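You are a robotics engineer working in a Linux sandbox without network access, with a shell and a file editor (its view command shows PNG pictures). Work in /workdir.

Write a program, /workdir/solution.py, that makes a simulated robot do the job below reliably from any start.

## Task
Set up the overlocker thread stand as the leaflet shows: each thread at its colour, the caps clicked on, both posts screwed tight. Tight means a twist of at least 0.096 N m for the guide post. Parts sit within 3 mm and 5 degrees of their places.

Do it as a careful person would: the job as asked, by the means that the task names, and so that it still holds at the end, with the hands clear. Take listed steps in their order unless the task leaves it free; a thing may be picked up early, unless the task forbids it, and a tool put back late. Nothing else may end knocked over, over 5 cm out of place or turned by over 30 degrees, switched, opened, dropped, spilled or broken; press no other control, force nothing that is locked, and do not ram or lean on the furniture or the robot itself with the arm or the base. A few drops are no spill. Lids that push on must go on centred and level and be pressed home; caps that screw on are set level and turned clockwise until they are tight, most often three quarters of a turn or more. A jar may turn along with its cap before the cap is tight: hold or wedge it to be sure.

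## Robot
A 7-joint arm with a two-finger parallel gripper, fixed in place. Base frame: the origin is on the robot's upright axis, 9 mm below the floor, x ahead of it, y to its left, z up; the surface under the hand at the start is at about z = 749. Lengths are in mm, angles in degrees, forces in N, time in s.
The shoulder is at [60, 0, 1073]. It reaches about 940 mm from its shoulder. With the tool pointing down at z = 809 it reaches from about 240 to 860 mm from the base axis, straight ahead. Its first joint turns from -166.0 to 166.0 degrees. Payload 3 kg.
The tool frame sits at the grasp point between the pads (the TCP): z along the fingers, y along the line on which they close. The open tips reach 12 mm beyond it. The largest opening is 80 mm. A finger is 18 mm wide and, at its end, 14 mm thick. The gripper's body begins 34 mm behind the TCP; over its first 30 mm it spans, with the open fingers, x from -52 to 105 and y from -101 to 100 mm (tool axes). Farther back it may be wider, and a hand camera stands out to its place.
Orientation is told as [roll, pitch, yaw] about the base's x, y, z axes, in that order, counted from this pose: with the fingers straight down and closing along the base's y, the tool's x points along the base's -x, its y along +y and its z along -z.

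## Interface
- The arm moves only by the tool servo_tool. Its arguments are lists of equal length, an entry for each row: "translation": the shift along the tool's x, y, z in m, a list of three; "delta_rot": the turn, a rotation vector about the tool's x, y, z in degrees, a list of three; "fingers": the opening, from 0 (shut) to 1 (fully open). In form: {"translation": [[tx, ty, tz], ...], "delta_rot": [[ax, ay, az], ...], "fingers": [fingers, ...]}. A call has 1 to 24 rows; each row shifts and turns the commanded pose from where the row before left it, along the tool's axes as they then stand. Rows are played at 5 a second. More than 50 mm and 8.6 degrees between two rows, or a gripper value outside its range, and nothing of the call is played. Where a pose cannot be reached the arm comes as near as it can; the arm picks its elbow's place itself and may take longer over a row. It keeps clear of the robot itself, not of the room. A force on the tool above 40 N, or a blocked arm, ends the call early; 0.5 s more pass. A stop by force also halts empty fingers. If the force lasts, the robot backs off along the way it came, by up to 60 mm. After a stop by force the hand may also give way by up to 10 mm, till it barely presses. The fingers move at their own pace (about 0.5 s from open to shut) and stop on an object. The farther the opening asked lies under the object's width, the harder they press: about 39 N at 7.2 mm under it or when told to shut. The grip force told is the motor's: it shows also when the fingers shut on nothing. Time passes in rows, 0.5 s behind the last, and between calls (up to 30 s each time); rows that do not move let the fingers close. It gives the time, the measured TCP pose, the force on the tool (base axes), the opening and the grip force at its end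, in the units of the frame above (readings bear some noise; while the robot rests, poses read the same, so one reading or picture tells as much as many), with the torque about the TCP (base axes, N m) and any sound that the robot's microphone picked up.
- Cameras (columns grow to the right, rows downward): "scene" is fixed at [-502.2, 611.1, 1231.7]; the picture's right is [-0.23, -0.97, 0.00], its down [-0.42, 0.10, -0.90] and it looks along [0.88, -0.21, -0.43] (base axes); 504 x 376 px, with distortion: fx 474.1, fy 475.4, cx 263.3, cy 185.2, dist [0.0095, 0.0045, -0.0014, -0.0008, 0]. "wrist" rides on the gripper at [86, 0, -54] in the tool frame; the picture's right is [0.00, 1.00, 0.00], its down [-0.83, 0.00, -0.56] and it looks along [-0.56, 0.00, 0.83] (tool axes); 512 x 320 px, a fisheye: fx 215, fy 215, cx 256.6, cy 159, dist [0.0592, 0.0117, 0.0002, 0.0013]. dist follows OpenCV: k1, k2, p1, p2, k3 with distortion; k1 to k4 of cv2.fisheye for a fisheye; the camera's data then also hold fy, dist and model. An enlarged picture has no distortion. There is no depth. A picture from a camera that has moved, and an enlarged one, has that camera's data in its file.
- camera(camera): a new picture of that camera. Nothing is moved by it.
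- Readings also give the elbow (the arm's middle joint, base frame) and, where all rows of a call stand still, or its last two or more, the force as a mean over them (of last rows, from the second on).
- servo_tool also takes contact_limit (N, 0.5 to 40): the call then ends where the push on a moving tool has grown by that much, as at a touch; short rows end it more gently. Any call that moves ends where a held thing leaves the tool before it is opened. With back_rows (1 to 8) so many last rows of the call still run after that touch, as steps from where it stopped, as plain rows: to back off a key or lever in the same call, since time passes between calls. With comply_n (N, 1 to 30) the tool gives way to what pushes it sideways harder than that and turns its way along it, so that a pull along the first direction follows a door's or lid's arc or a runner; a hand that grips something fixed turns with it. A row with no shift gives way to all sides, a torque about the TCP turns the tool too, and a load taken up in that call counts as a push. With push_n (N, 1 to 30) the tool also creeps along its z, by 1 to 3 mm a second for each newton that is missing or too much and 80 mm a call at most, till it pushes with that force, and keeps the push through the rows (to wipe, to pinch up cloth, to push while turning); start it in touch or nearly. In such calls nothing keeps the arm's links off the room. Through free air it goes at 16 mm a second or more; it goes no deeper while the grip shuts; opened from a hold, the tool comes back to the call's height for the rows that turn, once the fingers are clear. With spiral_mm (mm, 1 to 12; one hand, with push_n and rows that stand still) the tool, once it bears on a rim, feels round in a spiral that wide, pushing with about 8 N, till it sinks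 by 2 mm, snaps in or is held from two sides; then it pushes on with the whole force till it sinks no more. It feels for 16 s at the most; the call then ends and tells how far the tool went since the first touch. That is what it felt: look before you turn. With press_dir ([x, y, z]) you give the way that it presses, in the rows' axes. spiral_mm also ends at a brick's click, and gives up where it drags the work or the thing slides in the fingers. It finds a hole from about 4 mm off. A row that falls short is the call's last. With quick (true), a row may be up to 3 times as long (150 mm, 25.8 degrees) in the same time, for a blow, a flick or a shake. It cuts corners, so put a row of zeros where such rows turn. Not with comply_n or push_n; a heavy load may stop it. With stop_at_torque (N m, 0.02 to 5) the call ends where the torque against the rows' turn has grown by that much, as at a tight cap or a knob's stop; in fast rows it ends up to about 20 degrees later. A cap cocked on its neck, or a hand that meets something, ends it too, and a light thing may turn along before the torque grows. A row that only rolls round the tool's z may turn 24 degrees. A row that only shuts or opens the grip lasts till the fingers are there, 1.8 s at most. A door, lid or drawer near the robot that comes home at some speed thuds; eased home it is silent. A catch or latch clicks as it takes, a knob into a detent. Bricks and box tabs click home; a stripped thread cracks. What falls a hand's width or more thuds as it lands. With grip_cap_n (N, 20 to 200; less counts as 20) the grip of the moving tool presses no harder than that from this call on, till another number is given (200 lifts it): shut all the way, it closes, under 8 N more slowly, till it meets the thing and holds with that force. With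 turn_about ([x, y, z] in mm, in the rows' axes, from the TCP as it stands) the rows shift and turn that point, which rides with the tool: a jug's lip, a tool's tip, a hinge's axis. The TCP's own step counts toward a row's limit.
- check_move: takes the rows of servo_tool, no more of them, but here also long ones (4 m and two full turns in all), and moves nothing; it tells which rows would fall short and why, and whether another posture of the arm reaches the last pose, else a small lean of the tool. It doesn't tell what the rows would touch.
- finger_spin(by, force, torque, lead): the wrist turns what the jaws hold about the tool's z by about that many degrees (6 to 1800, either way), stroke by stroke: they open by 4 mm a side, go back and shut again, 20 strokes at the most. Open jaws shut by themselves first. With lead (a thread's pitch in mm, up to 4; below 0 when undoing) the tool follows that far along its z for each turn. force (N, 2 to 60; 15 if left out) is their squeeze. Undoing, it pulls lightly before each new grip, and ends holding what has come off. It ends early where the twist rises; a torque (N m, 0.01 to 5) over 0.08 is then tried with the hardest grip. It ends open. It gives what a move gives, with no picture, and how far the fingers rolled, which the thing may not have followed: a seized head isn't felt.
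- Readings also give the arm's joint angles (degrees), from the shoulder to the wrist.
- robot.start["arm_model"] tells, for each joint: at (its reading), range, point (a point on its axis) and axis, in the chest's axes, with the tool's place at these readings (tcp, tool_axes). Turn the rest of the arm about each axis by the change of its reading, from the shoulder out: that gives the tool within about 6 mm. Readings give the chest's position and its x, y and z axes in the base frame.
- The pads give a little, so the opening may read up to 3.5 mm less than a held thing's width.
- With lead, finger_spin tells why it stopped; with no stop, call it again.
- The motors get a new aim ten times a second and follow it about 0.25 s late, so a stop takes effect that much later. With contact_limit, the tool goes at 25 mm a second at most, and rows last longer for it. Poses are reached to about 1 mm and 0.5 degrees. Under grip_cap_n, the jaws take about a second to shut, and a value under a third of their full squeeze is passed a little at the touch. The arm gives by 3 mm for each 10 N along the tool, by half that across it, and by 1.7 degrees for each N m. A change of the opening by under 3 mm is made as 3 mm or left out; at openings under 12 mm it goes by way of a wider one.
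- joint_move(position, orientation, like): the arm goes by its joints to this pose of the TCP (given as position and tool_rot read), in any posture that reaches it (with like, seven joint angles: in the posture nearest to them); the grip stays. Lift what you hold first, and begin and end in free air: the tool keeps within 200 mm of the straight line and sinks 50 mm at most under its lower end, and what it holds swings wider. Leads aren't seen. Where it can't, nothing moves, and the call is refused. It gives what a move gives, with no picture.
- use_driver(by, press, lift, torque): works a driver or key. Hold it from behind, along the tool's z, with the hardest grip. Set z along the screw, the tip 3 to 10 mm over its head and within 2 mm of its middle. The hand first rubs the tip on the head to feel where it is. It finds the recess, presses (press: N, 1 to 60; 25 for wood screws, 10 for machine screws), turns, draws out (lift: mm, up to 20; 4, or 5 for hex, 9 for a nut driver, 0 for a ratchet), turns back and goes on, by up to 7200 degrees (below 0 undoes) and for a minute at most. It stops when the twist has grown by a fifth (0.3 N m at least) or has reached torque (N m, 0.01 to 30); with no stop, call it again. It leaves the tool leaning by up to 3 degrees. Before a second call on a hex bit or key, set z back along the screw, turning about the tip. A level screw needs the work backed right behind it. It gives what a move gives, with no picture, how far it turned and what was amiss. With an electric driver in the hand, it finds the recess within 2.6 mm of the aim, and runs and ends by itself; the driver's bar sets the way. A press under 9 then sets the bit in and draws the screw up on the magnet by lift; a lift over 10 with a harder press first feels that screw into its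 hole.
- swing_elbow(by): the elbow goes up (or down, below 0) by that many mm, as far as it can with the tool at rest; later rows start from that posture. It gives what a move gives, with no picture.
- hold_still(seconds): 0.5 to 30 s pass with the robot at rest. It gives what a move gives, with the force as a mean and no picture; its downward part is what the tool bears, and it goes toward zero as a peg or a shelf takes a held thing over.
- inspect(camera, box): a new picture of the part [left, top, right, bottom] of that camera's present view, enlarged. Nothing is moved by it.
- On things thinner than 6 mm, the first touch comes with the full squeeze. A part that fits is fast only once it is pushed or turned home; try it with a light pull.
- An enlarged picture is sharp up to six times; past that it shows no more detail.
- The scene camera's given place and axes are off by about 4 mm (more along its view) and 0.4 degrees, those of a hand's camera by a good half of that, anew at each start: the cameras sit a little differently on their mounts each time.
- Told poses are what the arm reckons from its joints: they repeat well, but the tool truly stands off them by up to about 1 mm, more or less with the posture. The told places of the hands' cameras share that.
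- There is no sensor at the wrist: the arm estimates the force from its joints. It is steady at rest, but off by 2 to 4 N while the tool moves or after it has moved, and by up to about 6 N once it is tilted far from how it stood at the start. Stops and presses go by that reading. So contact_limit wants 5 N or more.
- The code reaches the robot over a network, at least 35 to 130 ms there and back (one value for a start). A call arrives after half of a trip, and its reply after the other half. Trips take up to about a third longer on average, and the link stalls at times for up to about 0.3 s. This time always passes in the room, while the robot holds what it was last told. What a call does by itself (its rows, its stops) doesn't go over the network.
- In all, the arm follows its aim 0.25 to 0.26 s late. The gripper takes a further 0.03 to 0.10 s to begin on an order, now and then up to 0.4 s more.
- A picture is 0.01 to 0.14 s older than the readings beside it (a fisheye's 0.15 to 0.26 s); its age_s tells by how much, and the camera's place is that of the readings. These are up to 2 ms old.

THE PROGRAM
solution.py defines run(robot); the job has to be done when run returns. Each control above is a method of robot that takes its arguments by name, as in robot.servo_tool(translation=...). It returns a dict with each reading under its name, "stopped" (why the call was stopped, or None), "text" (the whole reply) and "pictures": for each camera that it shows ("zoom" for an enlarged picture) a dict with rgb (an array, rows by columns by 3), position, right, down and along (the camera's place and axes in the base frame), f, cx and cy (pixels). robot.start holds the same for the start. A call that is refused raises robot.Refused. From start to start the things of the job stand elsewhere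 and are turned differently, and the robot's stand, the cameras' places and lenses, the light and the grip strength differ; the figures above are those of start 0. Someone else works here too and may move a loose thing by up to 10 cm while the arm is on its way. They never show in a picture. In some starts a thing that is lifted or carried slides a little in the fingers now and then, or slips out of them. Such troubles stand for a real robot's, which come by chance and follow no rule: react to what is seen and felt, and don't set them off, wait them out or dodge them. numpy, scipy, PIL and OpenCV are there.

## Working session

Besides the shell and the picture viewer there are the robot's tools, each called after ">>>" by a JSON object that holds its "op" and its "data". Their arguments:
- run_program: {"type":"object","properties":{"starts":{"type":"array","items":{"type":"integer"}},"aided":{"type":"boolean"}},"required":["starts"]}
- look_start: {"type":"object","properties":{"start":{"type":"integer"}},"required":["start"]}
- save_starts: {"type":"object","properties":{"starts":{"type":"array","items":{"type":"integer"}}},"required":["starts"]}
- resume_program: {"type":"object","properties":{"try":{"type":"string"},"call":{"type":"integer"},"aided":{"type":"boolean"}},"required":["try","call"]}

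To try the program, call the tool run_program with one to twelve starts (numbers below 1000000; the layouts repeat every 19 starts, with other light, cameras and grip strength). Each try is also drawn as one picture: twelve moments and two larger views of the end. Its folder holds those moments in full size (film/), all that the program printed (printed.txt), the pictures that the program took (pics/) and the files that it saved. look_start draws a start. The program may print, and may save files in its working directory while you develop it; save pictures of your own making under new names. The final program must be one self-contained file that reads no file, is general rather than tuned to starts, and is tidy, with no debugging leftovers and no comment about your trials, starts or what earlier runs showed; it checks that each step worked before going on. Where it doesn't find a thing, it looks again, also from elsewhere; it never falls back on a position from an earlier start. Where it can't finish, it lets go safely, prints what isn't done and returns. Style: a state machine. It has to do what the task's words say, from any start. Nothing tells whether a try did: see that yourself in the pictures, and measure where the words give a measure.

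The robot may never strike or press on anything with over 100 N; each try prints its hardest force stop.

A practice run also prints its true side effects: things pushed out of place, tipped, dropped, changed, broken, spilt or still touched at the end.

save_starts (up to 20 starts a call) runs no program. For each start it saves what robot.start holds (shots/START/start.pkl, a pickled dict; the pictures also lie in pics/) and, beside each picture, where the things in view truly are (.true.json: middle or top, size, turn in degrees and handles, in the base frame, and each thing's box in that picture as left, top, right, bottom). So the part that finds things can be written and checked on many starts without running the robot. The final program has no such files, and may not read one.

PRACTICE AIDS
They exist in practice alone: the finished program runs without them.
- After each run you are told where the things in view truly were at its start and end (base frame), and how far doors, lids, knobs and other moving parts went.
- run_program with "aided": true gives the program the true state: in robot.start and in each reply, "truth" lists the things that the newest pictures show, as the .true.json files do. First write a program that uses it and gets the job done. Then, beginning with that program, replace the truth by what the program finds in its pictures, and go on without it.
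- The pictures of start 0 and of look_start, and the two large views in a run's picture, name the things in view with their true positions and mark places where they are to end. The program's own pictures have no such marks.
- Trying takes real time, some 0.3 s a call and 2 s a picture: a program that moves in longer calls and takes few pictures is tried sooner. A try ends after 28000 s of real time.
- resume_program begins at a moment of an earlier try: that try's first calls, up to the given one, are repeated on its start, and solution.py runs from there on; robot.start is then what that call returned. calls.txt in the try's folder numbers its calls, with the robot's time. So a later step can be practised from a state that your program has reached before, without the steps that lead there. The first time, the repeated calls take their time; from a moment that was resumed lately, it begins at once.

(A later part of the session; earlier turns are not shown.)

```bash
cd /workdir && cat src/h_job.py
```

```text
# ---------------------------------------------------------------- the job

HOVER = 22.0            # how far above its pin a held part waits
SURVEY_HEIGHT = 340.0
SURVEY = ((510, 45, 6), (720, -40, 7))
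WIDER_SURVEY = ((420, 60, 6), (610, -68, 9), (770, 52, 8))
DETOUR = 60.0           # what it costs to put a part down and take it anew
CLICK_FORCE = 33.0
TIGHT, TWIST = 0.096, 0.16
PITCH = 1.0


class GiveUp(Exception):
    """The job cannot be finished."""


class Job:
    """A state machine: each state is a method that returns the next one."""

    def __init__(self, robot):
        self.robot = robot
        self.arm = Arm(robot)
        self.model = self.arm.model
        self.world = World()
        self.part = self.seat = None    # what is being fitted where; no seat: it is only moved
        self.grasp = None               # how the hand holds it, while it does
        self.origin = None              # where it was taken from
        self.aim = self.arm.pose        # where the hand was last sent
        self.previous = None            # the state that was last run to its end
        self.setbacks = self.reviews = 0

    def run(self):
        state = self.find_foot
        try:
            while state:
                try:
                    state, self.previous = state(), state
                except (Setback, self.robot.Refused) as trouble:
                    print(f"{state.__name__}: {trouble}")
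                    self.world.shunned += [self.aim] * isinstance(trouble, Blocked)
                    self.count_setback()
                    state = self.recover
        except GiveUp as reason:
            print(f"Stopping: {reason}.")
        self.leave()

    def count_setback(self):
        self.setbacks += 1
        if self.part:
            self.part.setbacks += 1
        if self.setbacks > 120 or self.part and self.part.setbacks > 30:
            raise GiveUp("too many attempts failed")

    # ------------------------------------------------------------ moving and looking

    def planner(self, *but, seat=None):
        """A planner that minds everything but some parts and a seat's own pin."""
        points = self.world.obstacles(*but)
        if seat:
            points = points[norm((points - self.home(seat)[:3, 3])[:, :2], axis=1) > 4]
        return Planner(self.model, self.world, points)

    def effort(self, part, *removed):
        """How hard it is to take a part, if some others were out of the way."""
        return cheapest(self.planner(part, *removed).picks(part.kind, part.pose)).cost

    def best_route(self, moves):
        """The way to take the current part that leads on best, and the seat if it leads there."""
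        part, seat = self.part, self.seat
        routes = [(move.cost + DETOUR + 2 * rest + abs(tip - rest) + lean / 2, move, (tip, rest))
                  for move in moves for tip, rest in part.kind.landings()
                  for lean in [abs(abs(move.grasp.pitch) - tip)] if lean < STEEPEST]
        if seat:
            planner = self.planner(part, seat=seat)
            routes += [(move.cost + planner.onto_seat(part.kind, self.home(seat), move.grasp).cost,
                        move, None) for move in moves if abs(move.grasp.pitch) < STEEPEST]
        planner = self.planner(part)
        for cost, move, landing in sorted(routes, key=lambda route: route[0]):
            if not landing and cost < np.inf:
                return move, seat
            if landing and planner.onto_table(part, move.grasp, *landing).cost < np.inf:
                return move, None
        raise Setback(f"there is nowhere to put the {part.kind.name}")

    def home(self, seat):
        return self.world.foot @ seat.local

    def travel(self, goal, rest=4):
        """Goes over whatever lies between to a pose; a held part is carried slowly and low."""
        arm, self.aim = self.arm, goal
        planner = self.planner(*[self.part] * bool(self.grasp))
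        skin = np.vstack([BODY_SKIN, box_skin(finger_boxes(max(arm.gap, arm.opening)), 8)])
        way = [arm.pose] + arm.line(arm.pose, goal, 16)
        if self.grasp:
            skin, pace = np.vstack([skin, apply(self.grasp.held, self.part.kind.shape.skin)]), 26
            heights = planner.crossing(way, skin, self.world.table + 32)
            steps = np.arange(len(way))
            heights = (heights - 20 * np.abs(steps - steps[:, None])).max(1)
        else:
            floor, pace = 25 if norm((goal - arm.pose)[:2, 3]) < 150 else 215, 40
            top = planner.crossing(way, skin, self.world.table + floor).max()
            way = arm.pose, goal
            heights = [max(top, height_of(pose)) for pose in way]
        arm.move(*map(at_height, way, heights), pace=pace)
        arm.lift_elbow()
        snug = planner.relief.depth(apply(goal, skin), 8)
        if snug > 0:
            arm.move(shift(snug * EZ) @ goal, pace=pace, rest=2)
            if arm.probe(goal):
                raise Blocked("something is in the way")
        arm.move(goal, pace=pace, rest=rest)

    def unwind(self):
        """Sorts the joints out high over the table, if they have wound up."""
        arm = self.arm
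        if arm.wound:
            aloft = shift(60 * EZ) @ self.station(self.model.outward(self.world.foot[:3, 3]), 480)
            arm.climb(height_of(aloft))
            arm.play(arm.line(arm.pose, frame(arm.pose, aloft[:3, 3]), 30))
            arm.unwind(aloft)

    def station(self, side, radius):
        """A pose high over the table that looks outward along a bearing."""
        place = self.model.shoulder + radius * heading(side)
        return at_height(self.model.join(place, np.zeros(3), 0), self.world.table + SURVEY_HEIGHT)

    def stations(self, rings):
        """Stations on arcs about the robot, each given by radius, half its sweep and a count."""
        middle, zone = self.model.outward(self.world.foot[:3, 3]), self.world.zone
        tools = [self.station(middle + side, radius)
                 for radius, half, count in rings for side in np.linspace(-half, half, count)]
        return [tool for tool in tools if not zone or zone.holds(apply(tool, BODY_SKIN))]

    def viewpoints(self, shape, pose, others, distances, count=2):
        """Clear poses from which the camera sees a thing well, from different sides."""
        middle, planner = apply(pose, shape.middle), self.planner(*[self.part] * bool(self.grasp))
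        choices = list(itertools.product(distances, range(-80, 181, 43), (-8, -22, -36)))
        tools = np.array([self.arm.viewpoint(middle, far, spin, 24, tip) for far, spin, tip in choices])
        eyes = (tools @ self.arm.mount)[:, :3, 3]
        costs = planner.costs(tools, WIDE, self.world.table + 110) + norm(eyes - middle, axis=1) / 12
        for k in np.flatnonzero(np.isfinite(costs)):
            points = apply(pose, shape.outline(apply(inv(pose), eyes[k]))[0][::3])
            costs[k] += 60 * hidden(points, eyes[k], others).mean()
        spins, spin = np.array(choices)[:, 1], self.model.split(self.arm.pose)[1]
        for _ in range(count):
            k = (costs + np.abs(spins - spin) / 15).argmin()
            if np.isfinite(costs[k]):
                yield tools[k]
            spin = spins[k]
            costs += [4 * max(32 - angle(eye - middle, eyes[k] - middle), 0) for eye in eyes]

    def close_views(self, part):
        """Close and wide pictures of a part from two sides."""
        shape, close, wide = part.kind.shape, [], []
        nearest = max(200, 2.6 * shape.reach)
        for tool in self.viewpoints(shape, part.pose, self.world.things(part),
                                    (nearest, nearest + 45, nearest + 90, nearest + 160)):
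            self.travel(tool)
            close.append(self.arm.zoom(apply(part.pose, shape.skin), 10))
            wide.append(self.arm.inspect())
        return close, wide

    def track_foot(self, views, spread=4):
        """Fits the foot anew near where it was; tells whether it is still there."""
        others = self.world.things()[1:]
        score, pose = fit_stand(self.world.foot, views, spread, others, slack=(3, 3, 0.3, 0.01, 0.01, 1))
        if score > 0.5:
            self.world.place_foot(pose)
        return score > 0.5

    def track_held(self, needed=True):
        """Finds how the part lies in the fingers now."""
        arm, shape, before = self.arm, self.part.kind.shape, self.grasp.held
        if arm.gap < 0.5 * self.grasp.width:
            raise Setback(f"the {self.part.kind.name} is no longer in the fingers")
        best = 0, before
        step = min(60 / shape.reach, 4)
        for margin, pitches, slide in ((14, (0,), 3), (45, np.arange(-32, 33, step), 16)):
            view = arm.zoom(apply(arm.pose @ before, shape.skin), margin)
            starts = snap(shape, [arm.pose @ turn(a * EY) @ before for a in pitches], [view],
                          grid(slide, 1.0, arm.pose[:3, 0], arm.pose[:3, 2]), 1.0)
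            for start, coarse in itertools.product([arm.pose @ before] + starts[:4], ((), (3, 2))):
                pose = fit(shape, start, [view], coarse + FINEST, (4, 1, 4, 3, 8, 2), pivot=arm.pose)
                best = max(best, (support(shape, pose, [view], least=0.1), inv(arm.pose) @ pose),
                           key=lambda item: item[0])
            if best[0] > 0.75:
                break
        if best[0] > 0.45:
            self.grasp = self.grasp._replace(held=best[1])
        elif needed:
            raise Setback(f"the {self.part.kind.name} does not show in the fingers")
        self.part.pose = arm.pose @ self.grasp.held

    def over_seat(self, rise, offset=(0, 0, 0)):
        """The tool pose that holds the part square over its seat, some mm above it."""
        home, now = self.home(self.seat), self.arm.pose @ self.grasp.held
        if len(self.part.kind.turns) > 1:
            home = frame(swing(now[:3, 2], home[:3, 2]) @ now[:3, :3], home[:3, 3])
        return shift(offset) @ home @ shift(rise * EZ) @ inv(self.grasp.held)

    def rise(self):
        """How far the held part is above its seat."""
        return height_of(self.arm.pose @ self.grasp.held) - height_of(self.home(self.seat))

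    def close_on(self, move):
        """Comes down on the current part, checks that it is still there, and grips it."""
        arm, part, shape = self.arm, self.part, self.part.kind.shape
        planner, skin = self.planner(part), apply(part.pose, shape.skin)
        gaps = [move.grasp.width + slack for slack in (8, 12 + 40 * abs(move.tool[2, 1]))]
        fingers = apply(move.tool, box_skin(finger_boxes(gaps[1]), 4))
        arm.opening = min(gaps[int(planner.relief.depth(fingers, 3) <= 0)], WIDE)
        self.travel(shift((skin[:, 2].max() - fingers[:, 2].min() + 10) * EZ) @ move.tool)
        others, views = self.world.things(part), [arm.zoom(skin, 10)]
        pose = fit(shape, part.pose, views, COARSE[1:], (2, 2, 0.3, 0.3, 0.3, 0.3), others)
        if support(shape, pose, views, others, least=0.1) < 0.45:
            raise Setback(f"the {part.kind.name} is not where it was")
        tool, part.pose = pose @ inv(part.pose) @ move.tool, pose
        arm.move(at_height(tool, height_of(arm.pose)))
        if arm.probe(tool):
            raise Blocked("the fingers met something on their way down")
        arm.grip(move.grasp.width + 1, rows=1)
        arm.grip(0, rows=4)
        if not -9 < arm.gap - move.grasp.width < 4:
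            raise Setback(f"the fingers closed to {arm.gap:.0f} mm, not on the {part.kind.name}")
        self.grasp = move.grasp._replace(held=inv(arm.pose) @ tool @ move.grasp.held, width=arm.gap + 1)

    def let_go(self):
        """Opens the fingers a little and draws the hand up off the part."""
        arm, part = self.arm, self.part
        if self.grasp:
            part.pose, self.grasp = arm.pose @ self.grasp.held, None
            arm.grip(arm.gap + 7, rows=5)
        top = apply(part.pose, part.kind.shape.skin)[:, 2].max()
        arm.move(at_height(arm.pose, max(top + 22, height_of(arm.pose) + 10)), pace=12)
        arm.opening = WIDE

    # ------------------------------------------------------------ states: finding things

    def find_foot(self):
        """Looks over the table for the foot, starting where the scene camera is aimed."""
        arm, world = self.arm, self.world
        scene = self.robot.start["pictures"]["scene"]
        eye, along = np.array(scene["position"]), np.array(scene["along"])
        middle = self.model.outward(eye + along * (world.table + 60 - eye[2]) / along[2])
        arm.move(at_height(arm.pose, world.table + SURVEY_HEIGHT))
        for radius, side in itertools.product((520, 400, 640), (0, -20, 20, -38, 38)):
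            arm.move(self.station(middle + side, radius), rest=4)
            world.foot = find_foot_in(arm.inspect(), world.table)
            if world.foot is not None:
                return self.calibrate
        raise GiveUp("the foot is nowhere to be seen")

    def calibrate(self):
        """Sees the foot from all round, which tells how the camera sits on the hand."""
        arm, world, sightings = self.arm, self.world, []
        for far, spin, tip in ((350, 0, 0), (320, -80, 0), (330, 0, -14), (310, 20, 22),
                               (320, 90, 0), (340, 170, -15), (340, 170, 15)):
            tool = arm.viewpoint(apply(world.foot, 20 * EZ), far, spin, 24, tip)
            if self.model.solve([tool])[3][0] > 5:
                arm.move(tool, rest=4)
                view = arm.zoom(apply(world.foot, FOOT.skin))
                score, pose = fit_stand(world.foot, [view], 12)
                sightings += [(view, pose)] * (score > 0.5)
        if len(sightings) < 3:
            raise Setback("the foot did not show from enough sides")
        mount, foot, misfit = calibrate(MOUNT, world.foot, sightings)
        if misfit > 0.5:
            raise Setback("the views of the foot disagree")
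        arm.mount, world.foot, world.table = mount, foot, height_of(foot) - PLATE
        plate = [view.sample(view.rgb, apply(pose, grid(50, 10, 2 * EX))) for view, pose in sightings]
        arm.cast = np.median(colour_ratios(np.vstack(plate)), 0)
        return self.survey

    def survey(self):
        """Takes pairs of pictures over the whole table and maps what is on it."""
        arm, world, pairs = self.arm, self.world, []
        arm.move(at_height(arm.pose, world.table + SURVEY_HEIGHT))
        for station in self.stations(SURVEY):
            arm.move(station, rest=4)
            first = arm.inspect()
            arm.move(station @ shift(30 * EY), rest=4)
            pairs.append((first, arm.inspect()))
        cloud = np.vstack([stereo_points(*pair) for pair in pairs])
        views = [first for first, _ in pairs]
        world.leaflet = find_leaflet(cloud, world.table)
        world.find_lost(views, Zone((self.model.shoulder, 1100)), fallen=False)
        world.clutter = find_clutter(cloud, world.table, world.things())
        world.spots = find_spots(sum(pairs, ()), world.table, world.things())
        parts = np.vstack([apply(pose, shape.skin[::9]) for shape, pose in world.things()
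                           if shape is not LEAFLET])
        world.zone = Zone((self.model.shoulder, 330), (parts, 140), (world.spots[0], 40))
        world.top = Zone((parts, TILE), (world.spots[0], TILE))
        return self.choose

    def search(self):
        """Looks for lost parts where they were last, then over the whole table and beyond."""
        world = self.world
        places = [at_height(shift(part.hint), world.table)
                  for part in world.lost() if part.hint is not None]
        rounds = [self.viewpoints(CAP, place, world.things(), (340, 400), 3) for place in places]
        for tools in rounds + [self.stations(SURVEY), self.stations(WIDER_SURVEY)]:
            if not world.lost():
                break
            views = []
            for tool in tools:
                self.travel(tool)
                views.append(self.arm.inspect())
            world.recheck(views)
            world.find_lost(views, world.top)
        if world.lost():
            raise GiveUp(f"the {world.lost()[0].kind.name} is nowhere to be seen")
        return self.choose

    def refind_foot(self):
        """Looks for the foot from above after it did not show where it was."""
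        world = self.world
        fitted = [(part.kind.shape, part.seat.local) for part in world.parts if part.seat]
        sightings = []
        for tool in self.viewpoints(FOOT, world.foot, world.things(self.part)[1:], (390, 440), 5):
            self.travel(at_height(tool, max(height_of(tool), world.table + SURVEY_HEIGHT + 40)))
            view = self.arm.inspect()
            pose = find_foot_in(view, world.table, fitted)
            sightings += [(view, pose)] * (pose is not None)
            if len(sightings) == 2:
                break
        if not sightings:
            raise Setback("the foot does not show")
        pose = sightings[0][1]
        world.place_foot(at_height(frame(rot(bearing(pose[:3, 0]) * EZ), pose[:3, 3]), world.table + PLATE))
        self.track_foot([view for view, _ in sightings])
        return self.carry if self.grasp else self.choose

    # ------------------------------------------------------------ states: taking a part

    def choose(self):
        """Picks the next seat in the leaflet's order and the part that is easiest to take."""
        world = self.world
        self.unwind()
        if world.lost():
            return self.search
        seats = next(filter(None, ([s for s in step if not s.done] for step in world.steps)), None)
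        if not seats:
            return self.review
        for seat in seats:
            if seat.part:
                self.part, self.seat = seat.part, seat
                return self.verify
        parts = [part for part in world.loose() if any(part.kind is seat.kind for seat in seats)]
        self.part = min(parts, key=lambda part: (min(self.effort(part), 500) + 30 * part.setbacks
                                                 + 100 * (part.pose[2, 2] < 0.7)))
        self.seat = next(seat for seat in seats if seat.kind is self.part.kind)
        return self.look

    def look(self):
        """Measures the current part from close by, and checks that its neighbours stay put."""
        world, part = self.world, self.part
        close, wide = self.close_views(part)
        score, pose = part.kind.settle(part.pose, close, world.things(part))
        seen = score > 0.65 and part.kind.shape.lowest(pose) > world.table - 5
        if seen:
            part.pose, part.hint = pose, None
        else:
            part.lose()
        world.recheck(wide, part)
        if not world.lost():
            return self.pick
        self.count_setback()
        world.find_lost(wide, Zone((pose[:3, 3], 3 * TILE)))
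        return self.pick if seen and not world.lost() else self.choose

    def pick(self):
        """Takes the part with a grasp that suits its seat, or else with one that helps to right it."""
        moves = self.planner(self.part).picks(self.part.kind, self.part.pose)
        if not moves:
            return self.make_room
        move, self.seat = self.best_route(moves)
        self.close_on(move)
        self.origin = self.arm.pose
        self.arm.move(shift(30 * EZ) @ self.arm.pose, pace=10)
        return self.carry if self.seat else self.set_down

    def make_room(self):
        """Turns to a neighbour that hinders taking the current part, or else coaxes the part out."""
        part = self.part
        self.count_setback()
        near = {other: self.effort(other) for other in self.world.loose()
                if other is not part and norm((other.pose - part.pose)[:3, 3]) < 260}
        movable = [other for other in near if near[other] < np.inf]
        if self.effort(part, *movable) == np.inf:
            return self.coax
        for count in itertools.count(1):
            efforts = {group: self.effort(part, *group) + sum(map(near.get, group))
                       for group in itertools.combinations(movable, count)}
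            if min(efforts.values()) < np.inf:
                self.part, self.seat = min(efforts, key=efforts.get)[0], None
                return self.look

    def coax(self):
        """Rolls or drags a part away from what keeps the fingers from getting round it."""
        arm, part = self.arm, self.part
        plan = self.planner(part).way_out(part.kind, part.pose)
        if not plan:
            raise Setback(f"the hand cannot get at the {part.kind.name}")
        move, way = plan
        self.world.shunned.append(move.tool)
        arm.grip(0)
        self.travel(shift(25 * EZ) @ move.tool)
        if not arm.probe(shift(-8 * EZ) @ move.tool, limit=5, pace=2):
            raise Setback(f"the {part.kind.name} is not where it was")
        start = shift(-2 * EZ) @ arm.pose
        arm.move(start, shift((move.goal - move.tool)[:3, 3]) @ start, pace=3, rest=3)
        part.pose = shift(0.85 * STROKE * way) @ part.pose
        arm.nudge(6 * EZ)
        self.let_go()
        return self.look

    def set_down(self):
        """Puts the held part on a bare spot, upright if the grasp allows, to take it anew."""
        arm, part = self.arm, self.part
        arm.move(arm.pose, rest=3)
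        self.track_held(needed=False)
        planner = self.planner(part)
        for landing in part.kind.landings():
            move = planner.onto_table(part, self.grasp, *landing)
            if move.cost < np.inf:
                break
        goal = move.goal if move.cost < np.inf else self.origin @ self.grasp.held
        self.travel(shift(28 * EZ) @ goal @ inv(self.grasp.held))
        before = self.grasp.held
        self.track_held(needed=False)
        tool = goal @ inv(frame(swing(before[:3, 2], self.grasp.held[:3, 2]) @ before[:3, :3],
                                self.grasp.held[:3, 3]))
        arm.move(shift(20 * EZ) @ tool, pace=10, rest=2)
        if arm.probe(shift(-4 * EZ) @ tool, limit=5, pace=2):
            arm.nudge(0.5 * EZ)
        self.let_go()
        self.count_setback()
        return self.choose

    # ------------------------------------------------------------ states: fitting a part

    def carry(self):
        """Brings the held part over its seat and measures both in the same pose of the hand."""
        arm, world, part, kind = self.arm, self.world, self.part, self.part.kind
        for _ in range(4):
            move = self.planner(part, seat=self.seat).onto_seat(kind, self.home(self.seat), self.grasp)
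            if move.cost == np.inf:
                return self.set_down
            self.travel(shift((kind.entry + HOVER - kind.drop) * EZ) @ move.tool)
            pitch = self.grasp.held[:3, 2]
            self.track_held()
            if angle(pitch, self.grasp.held[:3, 2]) < 4:
                break
        view = arm.zoom(apply(world.foot, FOOT.skin))
        unseen = visible_outline(FOOT, world.foot, view, world.things()[1:])[2] < 0.15
        if unseen or self.track_foot([view]) or self.previous == self.refind_foot:
            return self.insert
        self.count_setback()
        return self.refind_foot

    def insert(self):
        """Lowers the part onto its pin, feeling about for the hole if it stands on the tip."""
        arm, kind, seat = self.arm, self.part.kind, self.seat
        arm.heard = ""
        across = unit(arm.pose[:3, 1] * [1, 1, 0])
        for x, y in ((0, 0), (0, 0), (1, 0), (-1, 0), (0, 1), (0, -1), (2.2, 0), (-2.2, 0)):
            offset = x * np.cross(across, EZ) + y * across
            arm.move(self.over_seat(kind.entry + 12, offset), pace=10, rest=3)
            self.track_held()
            arm.move(self.over_seat(kind.entry + 3, offset), pace=10, rest=2)
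            arm.probe(self.over_seat(kind.entry - 6, offset), limit=14, pace=2)
            if self.rise() < kind.entry - 3.5:
                break
        else:
            raise Blocked(f"the {kind.name} does not find its pin")
        if self.rise() > kind.drop + 16:
            arm.probe(self.over_seat(kind.drop + 10), limit=9)
        arm.probe(self.over_seat(kind.drop - 2), limit=9, pace=2)
        if self.rise() > kind.engaged:
            arm.probe(self.over_seat(kind.drop - 2), limit=14, pace=3)
        if self.rise() > kind.engaged:
            raise Setback(f"the {kind.name} does not go onto its pin")
        seat.fill(self.part)
        seat.fast = kind.fastening is None or kind.fastening == "press" and "snap" in arm.heard
        if kind.fastening == "screw" and angle(arm.pose[:3, 2], -EZ) < 1.5 and norm(self.grasp.held[:2, 3]) < 3:
            return self.screw
        self.let_go()
        return self.verify

    def verify(self):
        """Checks by eye that the part sits on its seat, and has it fastened if it is due."""
        part, seat = self.part, self.seat
        part.pose = self.home(seat)
        close, wide = self.close_views(part)
        tracked = self.track_foot(wide)
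        rise = self.world.rise_on(seat, close)
        if rise is None:
            self.count_setback()
            if not tracked and part.setbacks % 3:
                return self.refind_foot
            seat.empty()
            return self.look
        seat.done = seat.fast and rise < 2
        return self.choose if seat.done else getattr(self, part.kind.fastening)

    def press(self):
        """Pushes the cap home with the shut fingertips until it clicks."""
        arm, seat = self.arm, self.seat
        poke = Grasp(inv(frame(DOWN, (CAP.height + FINGERTIP) * EZ)), 0, 0, 0)
        move = self.planner(self.part, seat=seat).onto_seat(seat.kind, self.home(seat), poke)
        if move.cost == np.inf:
            raise Setback("there is no room to press the cap")
        arm.grip(0)
        self.travel(shift(26 * EZ) @ move.tool, rest=3)
        arm.heard, idle, pushed = "", arm.force[2], 0
        arm.probe(shift(-4 * EZ) @ move.tool, pace=3)
        while "snap" not in arm.heard and arm.force[2] - idle < CLICK_FORCE and pushed < 20:
            pushed += 1.5
            if arm.nudge(-1.5 * EZ):
                break
        seat.fast = "snap" in arm.heard or arm.force[2] - idle >= CLICK_FORCE
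        arm.nudge((pushed + 8) * EZ)
        self.let_go()
        if not seat.fast:
            raise Setback("the cap did not click")
        return self.verify

    def screw(self):
        """Turns the post down its stud until it withstands the twist, twice in a row."""
        arm, part, seat = self.arm, self.part, self.seat
        if not self.grasp:
            move = self.planner(part, seat=seat).onto_seat(part.kind, part.pose, part.kind.grasp(164, 0))
            if move.cost == np.inf:
                raise Setback("there is no room to turn the post")
            self.close_on(move)
        part.pose, self.grasp = self.home(seat), None
        for _ in range(5):
            rolled, stopped = arm.spin(1800, torque=TWIST, lead=PITCH)
            reached = [float(twist) for twist in re.findall(r"([\d.]+) N m", stopped)]
            seat.fast = rolled < 20 and ("rose to the torque" in stopped
                                         or max(reached, default=0) > 1.3 * TIGHT)
            if seat.fast:
                break
        self.let_go()
        if not seat.fast:
            raise Setback("the post did not come tight")
        return self.verify

    # ------------------------------------------------------------ states: mending and ending

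    def recover(self):
        """Gets the hand clear after a setback and takes up the work from what is true now."""
        arm, world, part = self.arm, self.world, self.part
        arm.play([arm.pose] * 3)
        if self.grasp and arm.gap < 0.5 * self.grasp.width:
            part.pose, self.grasp = arm.pose @ self.grasp.held, None
            part.lose()
        if not self.grasp:
            arm.grip(max(arm.opening, arm.gap + 7))
        arm.climb(world.table + 260)
        if self.grasp:
            self.unwind()
            return self.carry if self.seat and part.setbacks % 3 else self.set_down
        arm.opening = WIDE
        return self.choose if world.spots else self.find_foot

    def review(self):
        """Looks the finished stand over and goes back to whatever is out of place."""
        world, views = self.world, []
        self.reviews += 1
        for tool in self.viewpoints(FOOT, shift(40 * EZ) @ world.foot, [], (330, 390), 3):
            self.travel(tool)
            views.append(self.arm.inspect())
        self.track_foot(views)
        for seat in sum(world.steps[1:], []):
            rise = world.rise_on(seat, views)
            seat.done = self.reviews > 1 or rise is not None and rise < 2.5
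        return None if all(seat.done for seat in world.seats) else self.choose

    def leave(self):
        """Puts down what the hand still holds, lifts it clear and reports."""
        arm = self.arm
        try:
            if self.grasp:
                self.travel(shift(30 * EZ) @ self.origin)
                arm.probe(self.origin)
                self.let_go()
            arm.climb(self.world.table + SURVEY_HEIGHT)
        except (Setback, self.robot.Refused) as trouble:
            print(f"The hand could not be drawn clear: {trouble}")
        undone = [seat.kind.name for seat in self.world.seats if not seat.done]
        print("Not done: " + ", ".join(undone) if undone else "The thread stand is set up.")


def run(robot):
    Job(robot).run()
```

```bash
cd /workdir && cat src/d_search.py src/g_world.py src/b_parts.py
```

```text
def edge_maps(view, spread):
    """For eight directions, how much of an edge facing that way lies within spread pixels."""
    if ("edges", spread) not in view.cache:
        gx, gy = GRAIN * np.array(view.gradients(1.0))
        xx, xy, yy = (gx * gx).sum(2), (gx * gy).sum(2), (gy * gy).sum(2)
        disc = cv2.getStructuringElement(cv2.MORPH_ELLIPSE, (2 * spread - 1,) * 2)
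        maps = []
        for x, y, _ in heading(22.5 * np.arange(8)).astype(np.float32):
            across = np.maximum(xx * x * x + 2 * xy * x * y + yy * y * y, 0)
            along = np.maximum(xx + yy - across, 0)
            edge = np.maximum(np.sqrt(across) - 1.2 * np.sqrt(along) - 1, 0)
            edge /= cv2.dilate(edge, np.ones((5, 5))) + 2.5
            maps.append(cv2.GaussianBlur(cv2.dilate(edge, disc), (0, 0), 0.5 * spread))
        maps = np.array(maps)
        view.cache["edges", spread] = np.int8((maps - 0.6 * maps.mean(0)) * view.open_mask() / GRAIN)
    return view.cache["edges", spread]


def sweep(view, points, tangents, offsets, tolerance):
    """Edge scores of an outline for each of the offsets by which it may be shifted."""
    spread = int(np.clip(round(tolerance * view.scale(points.mean(0))), 1, 6))
    maps = edge_maps(view, spread)
    along = view.project(points + 0.1 * tangents) - view.project(points)
    facing = np.rint(bearing(along.T) / 22.5 + 4).astype(int) % 8
    pixels = np.rint(view.project(offsets[:, None] + points)).astype(int)
    x = np.clip(pixels[..., 0], 0, maps.shape[2] - 1)
    y = np.clip(pixels[..., 1], 0, maps.shape[1] - 1)
    return GRAIN * maps[facing, y, x].mean(1)


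def score_offsets(shape, pose, views, offsets, tolerance, others=()):
    total, count = np.zeros(len(offsets)), 0
    for view in views:
        points, tangents, share = visible_outline(shape, pose, view, others)
        if len(points) > 8:
            every = slice(None, None, max(1, len(points) // 50))
            total += share * sweep(view, points[every], tangents[every], offsets, tolerance)
        count += max(share, 0.5)
    return total / count


def snap(shape, poses, views, offsets, tolerance, others=()):
    """The poses, each at its best offset, best first."""
    found = []
    for pose in poses:
        scores = score_offsets(shape, pose, views, offsets, tolerance, others)
        found.append((scores.max(), shift(offsets[scores.argmax()]) @ pose))
    return [pose for _, pose in sorted(found, key=lambda item: -item[0])]


def about_middle(shape, pose, vector):
    middle = apply(pose, shape.middle)
    return shift(middle) @ turn(vector) @ shift(-middle) @ pose


def resting(shape, place, tip, towards):
    """The pose of a shape that rests at a place with its z tipped towards a bearing."""
    axes = rot(towards * EZ) @ rot(tip * EY)
    origin = place - axes @ shape.middle * [1, 1, 0] - (shape.skin @ axes[2]).min() * EZ
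    return frame(axes, origin)


def best_views(shape, pose, views, others, count=4):
    """The views that show a shape best, each from a side of its own."""
    middle = apply(pose, shape.middle)

    def worth(view):
        if not view.shows(apply(pose, shape.skin[::7])).any():
            return 0
        share = visible_outline(shape, pose, view, others)[2]
        return share ** 2 * view.f / norm(middle - view.eye) * (share > 0.25)

    chosen = []
    for value, view in sorted(((worth(view), view) for view in views), key=lambda item: -item[0]):
        if value > 0 and all(angle(view.eye - middle, v.eye - middle) > 12 for v in chosen):
            chosen.append(view)
    return chosen[:count]


def brightness(view, pose, radius, height):
    """The median brightness on a ring about a thing's axis; NaN where it is out of view."""
    points = apply(pose, radius * heading(np.arange(0, 360, 30)) + height * EZ)
    colours = view.sample(view.rgb, points)
    return np.median(colours.mean(1)) if len(colours) else np.nan


def hole_depth(view, pose, height):
    """How much darker the middle of an end face is than the face."""
    return 1 - brightness(view, pose, 1.5, height) / (brightness(view, pose, 7.5, height) + 1)


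def overlaps(shape, pose, others):
    """Whether a shape would share its space with one of the (shape, pose) pairs."""
    core = apply(pose, shape.core)
    return any(other.holds(apply(inv(at), core), 0).mean() > 0.1 for other, at in others
               if norm(apply(at, other.middle) - core[0]) < other.reach + 2 * shape.reach)


def fit_stand(pose, views, spread, others=(), shape=FOOT, slack=(10, 10, 10, 2, 2, 5)):
    """The foot's best fit within spread mm of a pose, as (support, pose)."""
    starts = [pose @ turn(a * EZ) for a in (0, -spread / 5, spread / 5)]
    pose = snap(shape, starts, views, grid(spread, 1.5), 1.5, others)[0]
    pose = fit(shape, pose, views, COARSE[1:], np.minimum(slack, (10, 10, 10, 0.5, 0.5, 5)), others)
    pose = fit(shape, pose, views, FINE, slack, others)
    return support(shape, pose, views, others, least=0.1), pose


def find_foot_in(view, table, others=()):
    """The foot's pose by its row of coloured dots, or None."""
    for _, row, stretch in colour_rows(view, table + PLATE):
        row[:3, 3] = view.eye + (row[:3, 3] - view.eye) * stretch
        rough = row @ shift(-DOT_Y * EY)
        score, pose = fit_stand(rough, [view], 8, [(shape, rough @ at) for shape, at in others])
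        if score > 0.55:
            return pose
    return None


# ---------------------------------------------------------------- kinds of parts

TILE = 72.0
Grasp = collections.namedtuple("Grasp", "held width pitch cost")


class Kind:
    """A sort of part: how it rests, looks, is gripped and goes on its seat."""

    name, shape = "", None
    lying, leans, sure = 90.0, (13, 23), 0.6    # tilts at rest; least support of a sighting
    rocks = ()                  # tilts from which it drops back onto its base
    grips = ()                  # where it is gripped from above, from the side, from below
    ends = ()                   # where else it may be gripped from the side
    turns = range(0, 360, 15)   # turns about its z that leave it the same
    entry = SPINDLE             # height over its seat at which it meets its pin
    engaged = 0.0               # height under which it is safely on that pin
    drop = 0.0                  # height at which it is let go
    proud = 2.0                 # height at which it may stand until it is fastened
    fastening = None

    def __init__(self):
        self.mirages = []       # poses at which a close look did not bear a sighting out

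    def has_colour(self, pose, view):
        """Whether a picture shows this kind's colour, by default a grey, at a rough pose."""
        tints = view.sample(view.tint(), apply(pose, self.shape.core))
        return (norm(tints, axis=1) < 0.17).sum() >= 0.4 * len(tints)

    def looks_right(self, pose, view):
        """Whether a picture shows this kind's shades and holes at an exact pose."""
        return True

    def grasp(self, height, pitch, back=0, cost=0):
        """A hold at a height, pitched about the closing line and drawn back along the fingers."""
        tool = frame(DOWN, height * EZ) @ turn(pitch * EY) @ shift(-back * EZ)
        x, y, z = apply(inv(tool), self.shape.skin).T
        return Grasp(inv(tool), 2 * y[(np.abs(x) < 9) & (z < 12)].max(), pitch, cost + 2 * back)

    def grasps(self):
        for pitch, back in itertools.product(range(-165, 181, 15), (0, 6, 10)):
            if back < 10 or 30 < abs(pitch) < 150:
                yield self.grasp(self.grips[(abs(pitch) > 60) + (abs(pitch) > 105)], pitch, back)
        for height, pitch in itertools.product(self.ends, (-120, -105, -90, -75, 75, 90, 105)):
            yield self.grasp(height, pitch, 6 if abs(pitch) == 90 else 8, 10 * abs(height - self.grips[1]) / self.shape.reach)
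        for side, back in itertools.product((-90, 90), (2, 6) * (self.shape.height < WIDE / 2)):
            endwise = frame(rot(side * EX), self.shape.middle) @ shift(-back * EZ)
            yield Grasp(inv(endwise), self.shape.height, 90, 16 + 2 * back)

    def landings(self):
        """The tilts at which it may be let go on the table, each with the tilt it then rests at."""
        return ([(tip, 0) for tip in (0, *self.rocks)]
                + [(self.lying, self.lying), (self.lying + 18, self.lying), (180, 180)])

    def rests(self, place, fallen):
        step = 30 if self.shape.reach < 30 else 15 if self.shape.reach < 60 else 6
        over = [(180, 0)] + [(self.lying, towards) for towards in range(0, 360, step)]
        return [resting(self.shape, place, *tilt) for tilt in [(0, 0)] + over * fallen]

    def variants(self, pose, sight):
        """Poses near one that was guessed along a line of sight, from which to start a fit."""
        if abs(pose[2, 2]) < 0.7:
            turns = [180 * EZ] + [a * 50 / self.shape.reach * EZ for a in (-6, -3, 3, 6)]
            turns += [a * unit(np.cross(pose[:3, 2], sight)) for a in (-15, -10, -5, 5, 10, 15)]
        else:
            turns = [a * heading(b) for a in self.leans for b in np.arange(0, 360, 600 / a)]
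            pose = about_middle(self.shape, pose,
                                rotvec(swing(pose[:3, 2], np.sign(pose[2, 2]) * EZ)))
        return [pose] + [about_middle(self.shape, pose, vector) for vector in turns]

    def guesses(self, view, tiles, fallen):
        """Rough poses in one picture as (score, pose)."""
        offsets = grid(TILE / 2, 2.0)
        side = int(np.sqrt(len(offsets)))
        for place in tiles[view.shows(tiles[:, None] + grid(TILE, TILE / 2)).any(1)]:
            for pose in self.rests(place + 3 * EZ, fallen):
                points, tangents = self.shape.outline(apply(inv(pose), view.eye))
                every = slice(None, None, max(1, len(points) // 40))
                scores = sweep(view, apply(pose, points[every]), tangents[every] @ pose[:3, :3].T,
                               offsets, 2.0)
                tops = cv2.dilate(scores.reshape(side, side), np.ones((15, 15))).ravel()
                for k in np.flatnonzero((scores >= tops) & (scores > 0.2)):
                    yield scores[k], shift(offsets[k]) @ pose

    def settle(self, rough, views, others, sight=EZ, lift=3):
        """The best fit as (support, pose) near a rough pose, or higher on its line of sight."""
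        views = best_views(self.shape, rough, views, others)
        best = 0.0, rough
        if not views:
            return best
        offsets = np.vstack([grid(6, 1.5) + z * sight / sight[2] for z in range(-3, lift + 1, 3)])
        starts = snap(self.shape, [rough] + self.variants(rough, sight), views, offsets, 1.5, others)
        for start in [rough] + starts[:3]:
            pose = fit(self.shape, start, views, COARSE[1:], others=others)
            if abs(pose[2, 2]) < 0.7:
                slides = np.arange(-0.2, 0.2, 0.01)[:, None] * self.shape.reach * pose[:3, 2]
                pose = snap(self.shape, [pose], views, slides, 1.0, others)[0]
                pose = fit(self.shape, pose, views, COARSE[2:], others=others)
            score = support(self.shape, pose, views, others)
            if score > best[0] and np.mean(
                    [self.has_colour(pose, v) and self.looks_right(pose, v) for v in views]) >= 0.5:
                best = score, pose
        return best


class Centring(Kind):
    name, shape, lying, grips = "centring cone", CENTRING, 97.0, (27, 18, 10)
    rocks, engaged, drop = (15, 28, 38), 95.0, 57.0

    def looks_right(self, pose, view):
        if angle(pose[:3, 2], view.eye - pose[:3, 3]) < 55 and hole_depth(view, pose, 36) < 0.15:
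            return False
        return not brightness(view, pose, 7.5, 30) < 25


class Cap(Kind):
    name, shape, rocks, grips = "cap", CAP, (15, 30, 43), (15, 9.5, 4)
    entry, engaged, proud, fastening = SPINDLE - CAP_SEAT, 8.0, 13.0, "press"

    def looks_right(self, pose, view):
        seen_from = angle(pose[:3, 2], view.eye - pose[:3, 3])
        if seen_from < 65 and abs(hole_depth(view, pose, 19)) > 0.12:
            return False
        if seen_from > 115 and hole_depth(view, pose, 0) < 0.08:
            return False
        face = brightness(view, pose, 7, 19 if seen_from < 90 else 0)
        return not (pose[2, 2] > 0.7 and face < 0.8 * brightness(view, pose, 26, 10))


class Thread(Kind):
    shape, lying, leans, sure, grips = THREAD, 94.4, (8,), 0.5, (77.5, 50, 22)
    ends, engaged, drop = (13, 25, 72, 83), 25.0, 3.5

    def __init__(self, colour):
        super().__init__()
        self.colour = colour
        self.name = f"{colour} thread"

    def has_colour(self, pose, view):
        hits = view.sample(view.colour_mask(self.colour, 1.3), apply(pose, self.shape.core))
        return hits.sum() > 0.4 * len(hits)

    def guesses(self, view, tiles, fallen):
        table = tiles[0, 2]
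        for place, width in view.blobs(self.colour, table + 40, (1.0,)):
            if width > 25 and norm((tiles - place)[:, :2], axis=1).min() < TILE:
                place[2] = table + 2
                offsets = grid(min(width / 2 + 6, 70), 3.0)
                for pose in self.rests(place, True):
                    scores = score_offsets(self.shape, pose, [view], offsets, 3.0)
                    if scores.max() > 0.15:
                        yield scores.max(), shift(offsets[scores.argmax()]) @ pose


class Post(Kind):
    name, shape, leans, grips, ends = "guide post", POST, (), (164, 100, 22), (20, 60, 130, 168)
    entry, engaged, proud, fastening = STUD, 7.0, 7.0, "screw"

    def has_colour(self, pose, view):
        """Standing, the shaft mirrors the colours about it."""
        return abs(pose[2, 2]) > 0.7 or super().has_colour(pose, view)

    def looks_right(self, pose, view):
        grip, shaft = brightness(view, pose, 3, 158), brightness(view, pose, 3, 120)
        return not (grip > 90 or abs(pose[2, 2]) < 0.7 and shaft < 1.4 * grip)


class Bar(Kind):
    name, shape, turns = "guide bar", BAR, (0,)
    entry, engaged = POST.height - POST_SHOULDER, 5.0

    def grasps(self):
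        for side, pitch, back in itertools.product((0, 180), range(-30, 31, 15), (0, 6)):
            tool = turn(side * EZ) @ frame(DOWN, (7 + back) * EZ) @ turn(pitch * EY)
            yield Grasp(inv(tool), 18.0, pitch, 2 * back)

    def variants(self, pose, sight):
        """Turns about the row of eyelets, which is what a guess has to go by."""
        row = apply(pose, (0, -STUD_Y, 6))
        slope = unit(np.cross(pose[:3, 0], sight))
        return [shift(row) @ turn(a * slope) @ turn(b * pose[:3, 0]) @ shift(-row) @ pose
                for a in range(-12, 13, 3) for b in (-10, -5, 0, 5, 10)]

    def guesses(self, view, tiles, fallen):
        table, offsets = tiles[0, 2], grid(4, 2.0)
        for height in (6, 13, 20) + (40, 60, 80, 100, 120, 140) * fallen:
            for _, row, _ in colour_rows(view, table + height):
                for roll in range(-60, 31, 10) if fallen else (0,):
                    pose = row @ turn(roll * EX) @ shift((0, STUD_Y, -6))
                    if height_of(pose) > table - 12:
                        scores = score_offsets(self.shape, pose, [view], offsets, 2.0)
                        yield scores.max(), shift(offsets[scores.argmax()]) @ pose


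def detect(kind, views, tiles, others, wanted, fallen):
    """Up to wanted (support, pose) of a kind on some tiles of the table, besides known things."""
    guesses = [(score, pose, view) for view in views
               for score, pose in kind.guesses(view.without(others * fallen), tiles, fallen)]
    guesses = sorted(guesses, key=lambda guess: -guess[0])[:1500]
    scores = np.array([score for score, _, _ in guesses])
    marks = np.array([apply(pose, kind.shape.middle) for _, pose, _ in guesses])
    axes = np.array([pose[:3, 2] for _, pose, _ in guesses])
    backed = [np.sort(np.append(scores[(norm(marks - mark, axis=1) < 9) & (axes @ axis > 0.99)],
                                0.15))[-2:].sum() for mark, axis in zip(marks, axes)]
    found, tried = [], []
    for k in np.argsort(-scores - backed):
        _, rough, view = guesses[k]
        certain = [(kind.shape, pose) for score, pose in found if score > 0.78]
        if len(tried) >= 12 + 4 * wanted + 16 * fallen or len(certain) >= wanted:
            break
        if (any(norm(marks[k] - marks[j]) < 10 and axes[k] @ axes[j] > 0.9 for j in tried)
                or overlaps(kind.shape, rough, others[1:] + certain)
                or not kind.has_colour(rough, view)):
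            continue
        tried.append(k)
        score, pose = kind.settle(rough, views, others + certain, view.eye - marks[k], 3 + 21 * fallen)
        if 0.45 < score < 0.7:
            score, pose = kind.settle(pose, views, others + certain)
        low = kind.shape.lowest(pose) - tiles[0, 2]
        score -= 0.15 * sum(norm((pose - mirage)[:3, 3]) < 15 for mirage in kind.mirages)
        if (score > kind.sure - 0.08 * fallen and -7 < low < (150 if fallen else 24)
                and any(v.shows(apply(pose, kind.shape.middle)) for v in views)
                and not overlaps(kind.shape, pose, others)):
            found = sorted(found + [(score, pose)], key=lambda item: -item[0])
            found = [item for n, item in enumerate(found) if not overlaps(
                kind.shape, item[1], [(kind.shape, better) for _, better in found[:n]])]
    return found[:wanted]


# ---------------------------------------------------------------- what the robot knows


class Part:
    """A part of the kit; its pose is None while it is lost.

    From then until it has been seen from close by again, hint is where it was last.
    """

    def __init__(self, kind):
        self.kind = kind
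        self.pose = self.hint = self.seat = None
        self.setbacks = 0

    def lose(self):
        if self.hint is None:
            self.hint = apply(self.pose, self.kind.shape.middle)
        else:
            self.kind.mirages.append(self.pose)
        self.pose = None


class Seat:
    """A place on the foot for a part."""

    def __init__(self, kind, x, y, z):
        self.kind, self.local = kind, shift((x, y, z))
        self.part, self.fast, self.done = None, False, False

    def fill(self, part):
        self.part, part.seat = part, self

    def empty(self):
        self.part.seat = None
        self.part, self.fast, self.done = None, False, False


class World:
    """The foot, the parts, their seats in the leaflet's order, and what else is on the table."""

    def __init__(self):
        centring, cap, post = Centring(), Cap(), Post()
        self.steps = [
            [Seat(centring, x, 0, 0) for x in SPINDLE_X],
            [Seat(Thread(colour), x, 0, 0) for colour, x in zip(COLOURS, SPINDLE_X)],
            [Seat(cap, x, 0, CAP_SEAT) for x in SPINDLE_X],
            [Seat(post, x, STUD_Y, 0) for x in STUD_X],
            [Seat(Bar(), 0, STUD_Y, POST_SHOULDER)]]
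        self.seats = sum(self.steps, [])
        self.parts = sorted((Part(seat.kind) for seat in self.seats),
                            key=lambda part: (part.kind.shape is not THREAD, -part.kind.shape.reach))
        self.foot = self.leaflet = self.spots = None
        self.zone = None    # where the hand may go
        self.top = None     # where a part may lie
        self.shunned = []   # tool poses that the hand failed to get to
        self.table = TABLE_ABOUT
        self.clutter = np.zeros((0, 3))

    def place_foot(self, pose):
        for part in self.parts:
            if part.seat:
                part.pose = pose @ inv(self.foot) @ part.pose
        self.foot = pose

    def loose(self):
        return [part for part in self.parts if part.pose is not None and not part.seat]

    def lost(self):
        return [part for part in self.parts if part.pose is None]

    def things(self, *but):
        """Everything of known shape as (shape, pose), the foot first."""
        fixed = [(FOOT, self.foot), (LEAFLET, self.leaflet)]
        parts = [(part.kind.shape, part.pose) for part in self.parts if part not in but]
        return [(shape, pose) for shape, pose in fixed + parts if pose is not None]

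    def obstacles(self, *but):
        return np.vstack([self.table * EZ, self.clutter,
                          *(apply(pose, shape.skin) for shape, pose in self.things(*but))])

    def busy(self, *but):
        """Places at which the hand still has to work."""
        return np.array([apply(self.foot, seat.local[:3, 3]) for seat in self.seats]
                        + [part.pose[:3, 3] for part in self.loose() if part not in but])

    def recheck(self, views, *but):
        """Marks the loose parts that the views should show, and don't, as lost."""
        for part in self.loose():
            shape, others = part.kind.shape, self.things(part)
            if part in but:
                continue
            clear = [view for view in views if view.shows(apply(part.pose, shape.middle))
                     and visible_outline(shape, part.pose, view, others)[2] > 0.75]
            if not clear:
                continue
            near = fit(shape, part.pose, clear, COARSE[1:], (2, 2, 1, 3, 3, 3), others)
            if support(shape, near, clear, others) < part.kind.sure - 0.1:
                part.lose()

    def find_lost(self, views, zone, fallen=True):
        """Looks in the views for the lost parts within a zone, upright or also fallen over."""
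        tiles = grid(1200, TILE) + self.table * EZ
        tiles = tiles[zone.holds(tiles[:, None])]
        for kind in dict.fromkeys(part.kind for part in self.lost()):
            missing = [part for part in self.lost() if part.kind is kind]
            found = detect(kind, views, tiles, self.things(), len(missing), fallen)
            for part, (_, pose) in zip(missing, found):
                part.pose = pose

    def rise_on(self, seat, views):
        """How far a seat's part stands above its place, or None if the views don't show it there."""
        kind, home, others = seat.kind, self.foot @ seat.local, self.things(seat.part)
        lifts = np.arange(0, kind.proud + 2)[:, None, None] * EZ + grid(1, 1)
        pose = snap(kind.shape, [home], views, lifts.reshape(-1, 3), 1.0, others)[0]
        pose = fit(kind.shape, pose, views, COARSE[2:], (1, 1, 3, 2, 2, 1), others)
        off = (pose - home)[:3, 3]
        if (support(kind.shape, pose, views, others, least=0.15) < kind.sure - 0.05
                or norm(off[:2]) > 3 or angle(pose[:3, 2], home[:3, 2]) > 5
                or not -2.5 < off[2] < kind.proud):
            return None
        seat.part.pose = pose
        return off[2]


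# ---------------------------------------------------------------- the kit

TABLE_ABOUT = 749.0
COLOURS = ("yellow", "green", "red", "blue")
SPINDLE_X = 66.0 * (np.arange(4) - 1.5)
STUD_X = (-66.0, 66.0)
DOT_Y, STUD_Y = -42.0, 51.0
PLATE, SPINDLE, CAP_SEAT, STUD, POST_SHOULDER = 18.0, 112.0, 96.3, 12.0, 180.0

# The foot's frame lies on top of its plate, in the middle of the row of spindles.
FOOT = Shape(
    *[Lathe([(8.7, 0)], (x, DOT_Y), count=24) for x in SPINDLE_X],
    *[Lathe([(2.92, 0), (2.92, 110), (1.5, SPINDLE)], (x, 0), [2], 8) for x in SPINDLE_X],
    *[Lathe([(2.94, 0), (2.94, 11), (2, STUD)], (x, STUD_Y), [0, 2], 10) for x in STUD_X],
    Block((-136.7, -56.1, -17.4), (136.7, 66.1, -1.5)))
CENTRING = Shape(Lathe([(15.4, 0), (10.95, 36)]),
                 Lathe([(3.35, 36)], count=12), Lathe([(3.6, 0)], count=12))
THREAD = Shape(
    Lathe([(22.9, 6), (27.1, 11), (21.2, 83.4), (17.95, 88.1)], rings=[0, 3], soft=[1, 2]),
    Lathe([(18.4, 0), (17.8, 6)], count=20), Lathe([(16.1, 0)], count=12),
    Lathe([(9.9, 88.1), (9.8, 95)], count=24), Lathe([(7.57, 95)], count=16))
CAP = Shape(Lathe([(12.9, 0), (13.93, 1), (13.93, 17), (11.95, 19)], rings=[1, 2], faint=[0, 3]),
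            Lathe([(3.5, 0)], count=12))
POST = Shape(
    Lathe([(7.93, 0), (7.93, 50), (7.93, 145.3)], rings=[0], count=16),
    Lathe([(8.5, 145.3), (8.5, POST_SHOULDER)], count=16),
    Lathe([(2.93, POST_SHOULDER), (2.93, 190.5), (1.5, 192)], rings=[2], count=8))
BAR = Shape(
    Block((-108, -9, 0), (108, 9, 11)),
    *[Lathe([(3.55, 11)], (x, 0), count=16) for x in STUD_X],
    *[Lathe([(7.26, 4), (7.26, 7.2)], (x, -STUD_Y), count=16) for x in SPINDLE_X],
    *[Lathe([(3.75, 7.2)], (x, -STUD_Y), count=8) for x in SPINDLE_X],
    *[Block((x - 1, -44, 4.5), (x + 1, -9, 6.5), drawn=False) for x in SPINDLE_X])
# The leaflet's z is the normal of its printed face and its y runs up that face.
LEAFLET = Shape(Block((-235, 0, -8), (235, 315, 0)))

# ---------------------------------------------------------------- the hand

DOWN = np.diag([-1.0, 1.0, -1.0])
MOUNT = frame(np.array([[0, 1, 0], [-0.82667, 0, -0.56269], [-0.56269, 0, 0.82667]]).T,
              (85.2, 0.4, -54.2))
WIDE, FINGERTIP = 80.0, 12.0
HAND_BODY = [
    ((-20, -103, -105), (20, 103, -36)), ((-31, -40, -105), (31, 40, -85)),
    ((-53, -47, -99), (-30, 47, -55)), ((20, -7, -102), (55, 7, -76)),
    ((55, -7, -90), (80, 7, -62)), ((72, -14, -84), (110, 14, -45)),
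    ((-46, -46, -210), (46, 46, -100)), ((0, -85, -145), (85, 0, -98)),
    ((-10, 40, -125), (10, 112, -80))]


def finger_boxes(gap):
    half = gap / 2
    one = np.array([((-9, half, -9), (9, half + 14, FINGERTIP)),
                    ((-10, half + 8, -18), (10, half + 21, -7)),
                    ((-11, half + 13, -38), (11, half + 27, -16))])
    return np.vstack([one, np.sort(one * [1, -1, 1], axis=1)])


def hand_boxes(gap):
    return np.vstack([finger_boxes(gap), HAND_BODY])
```

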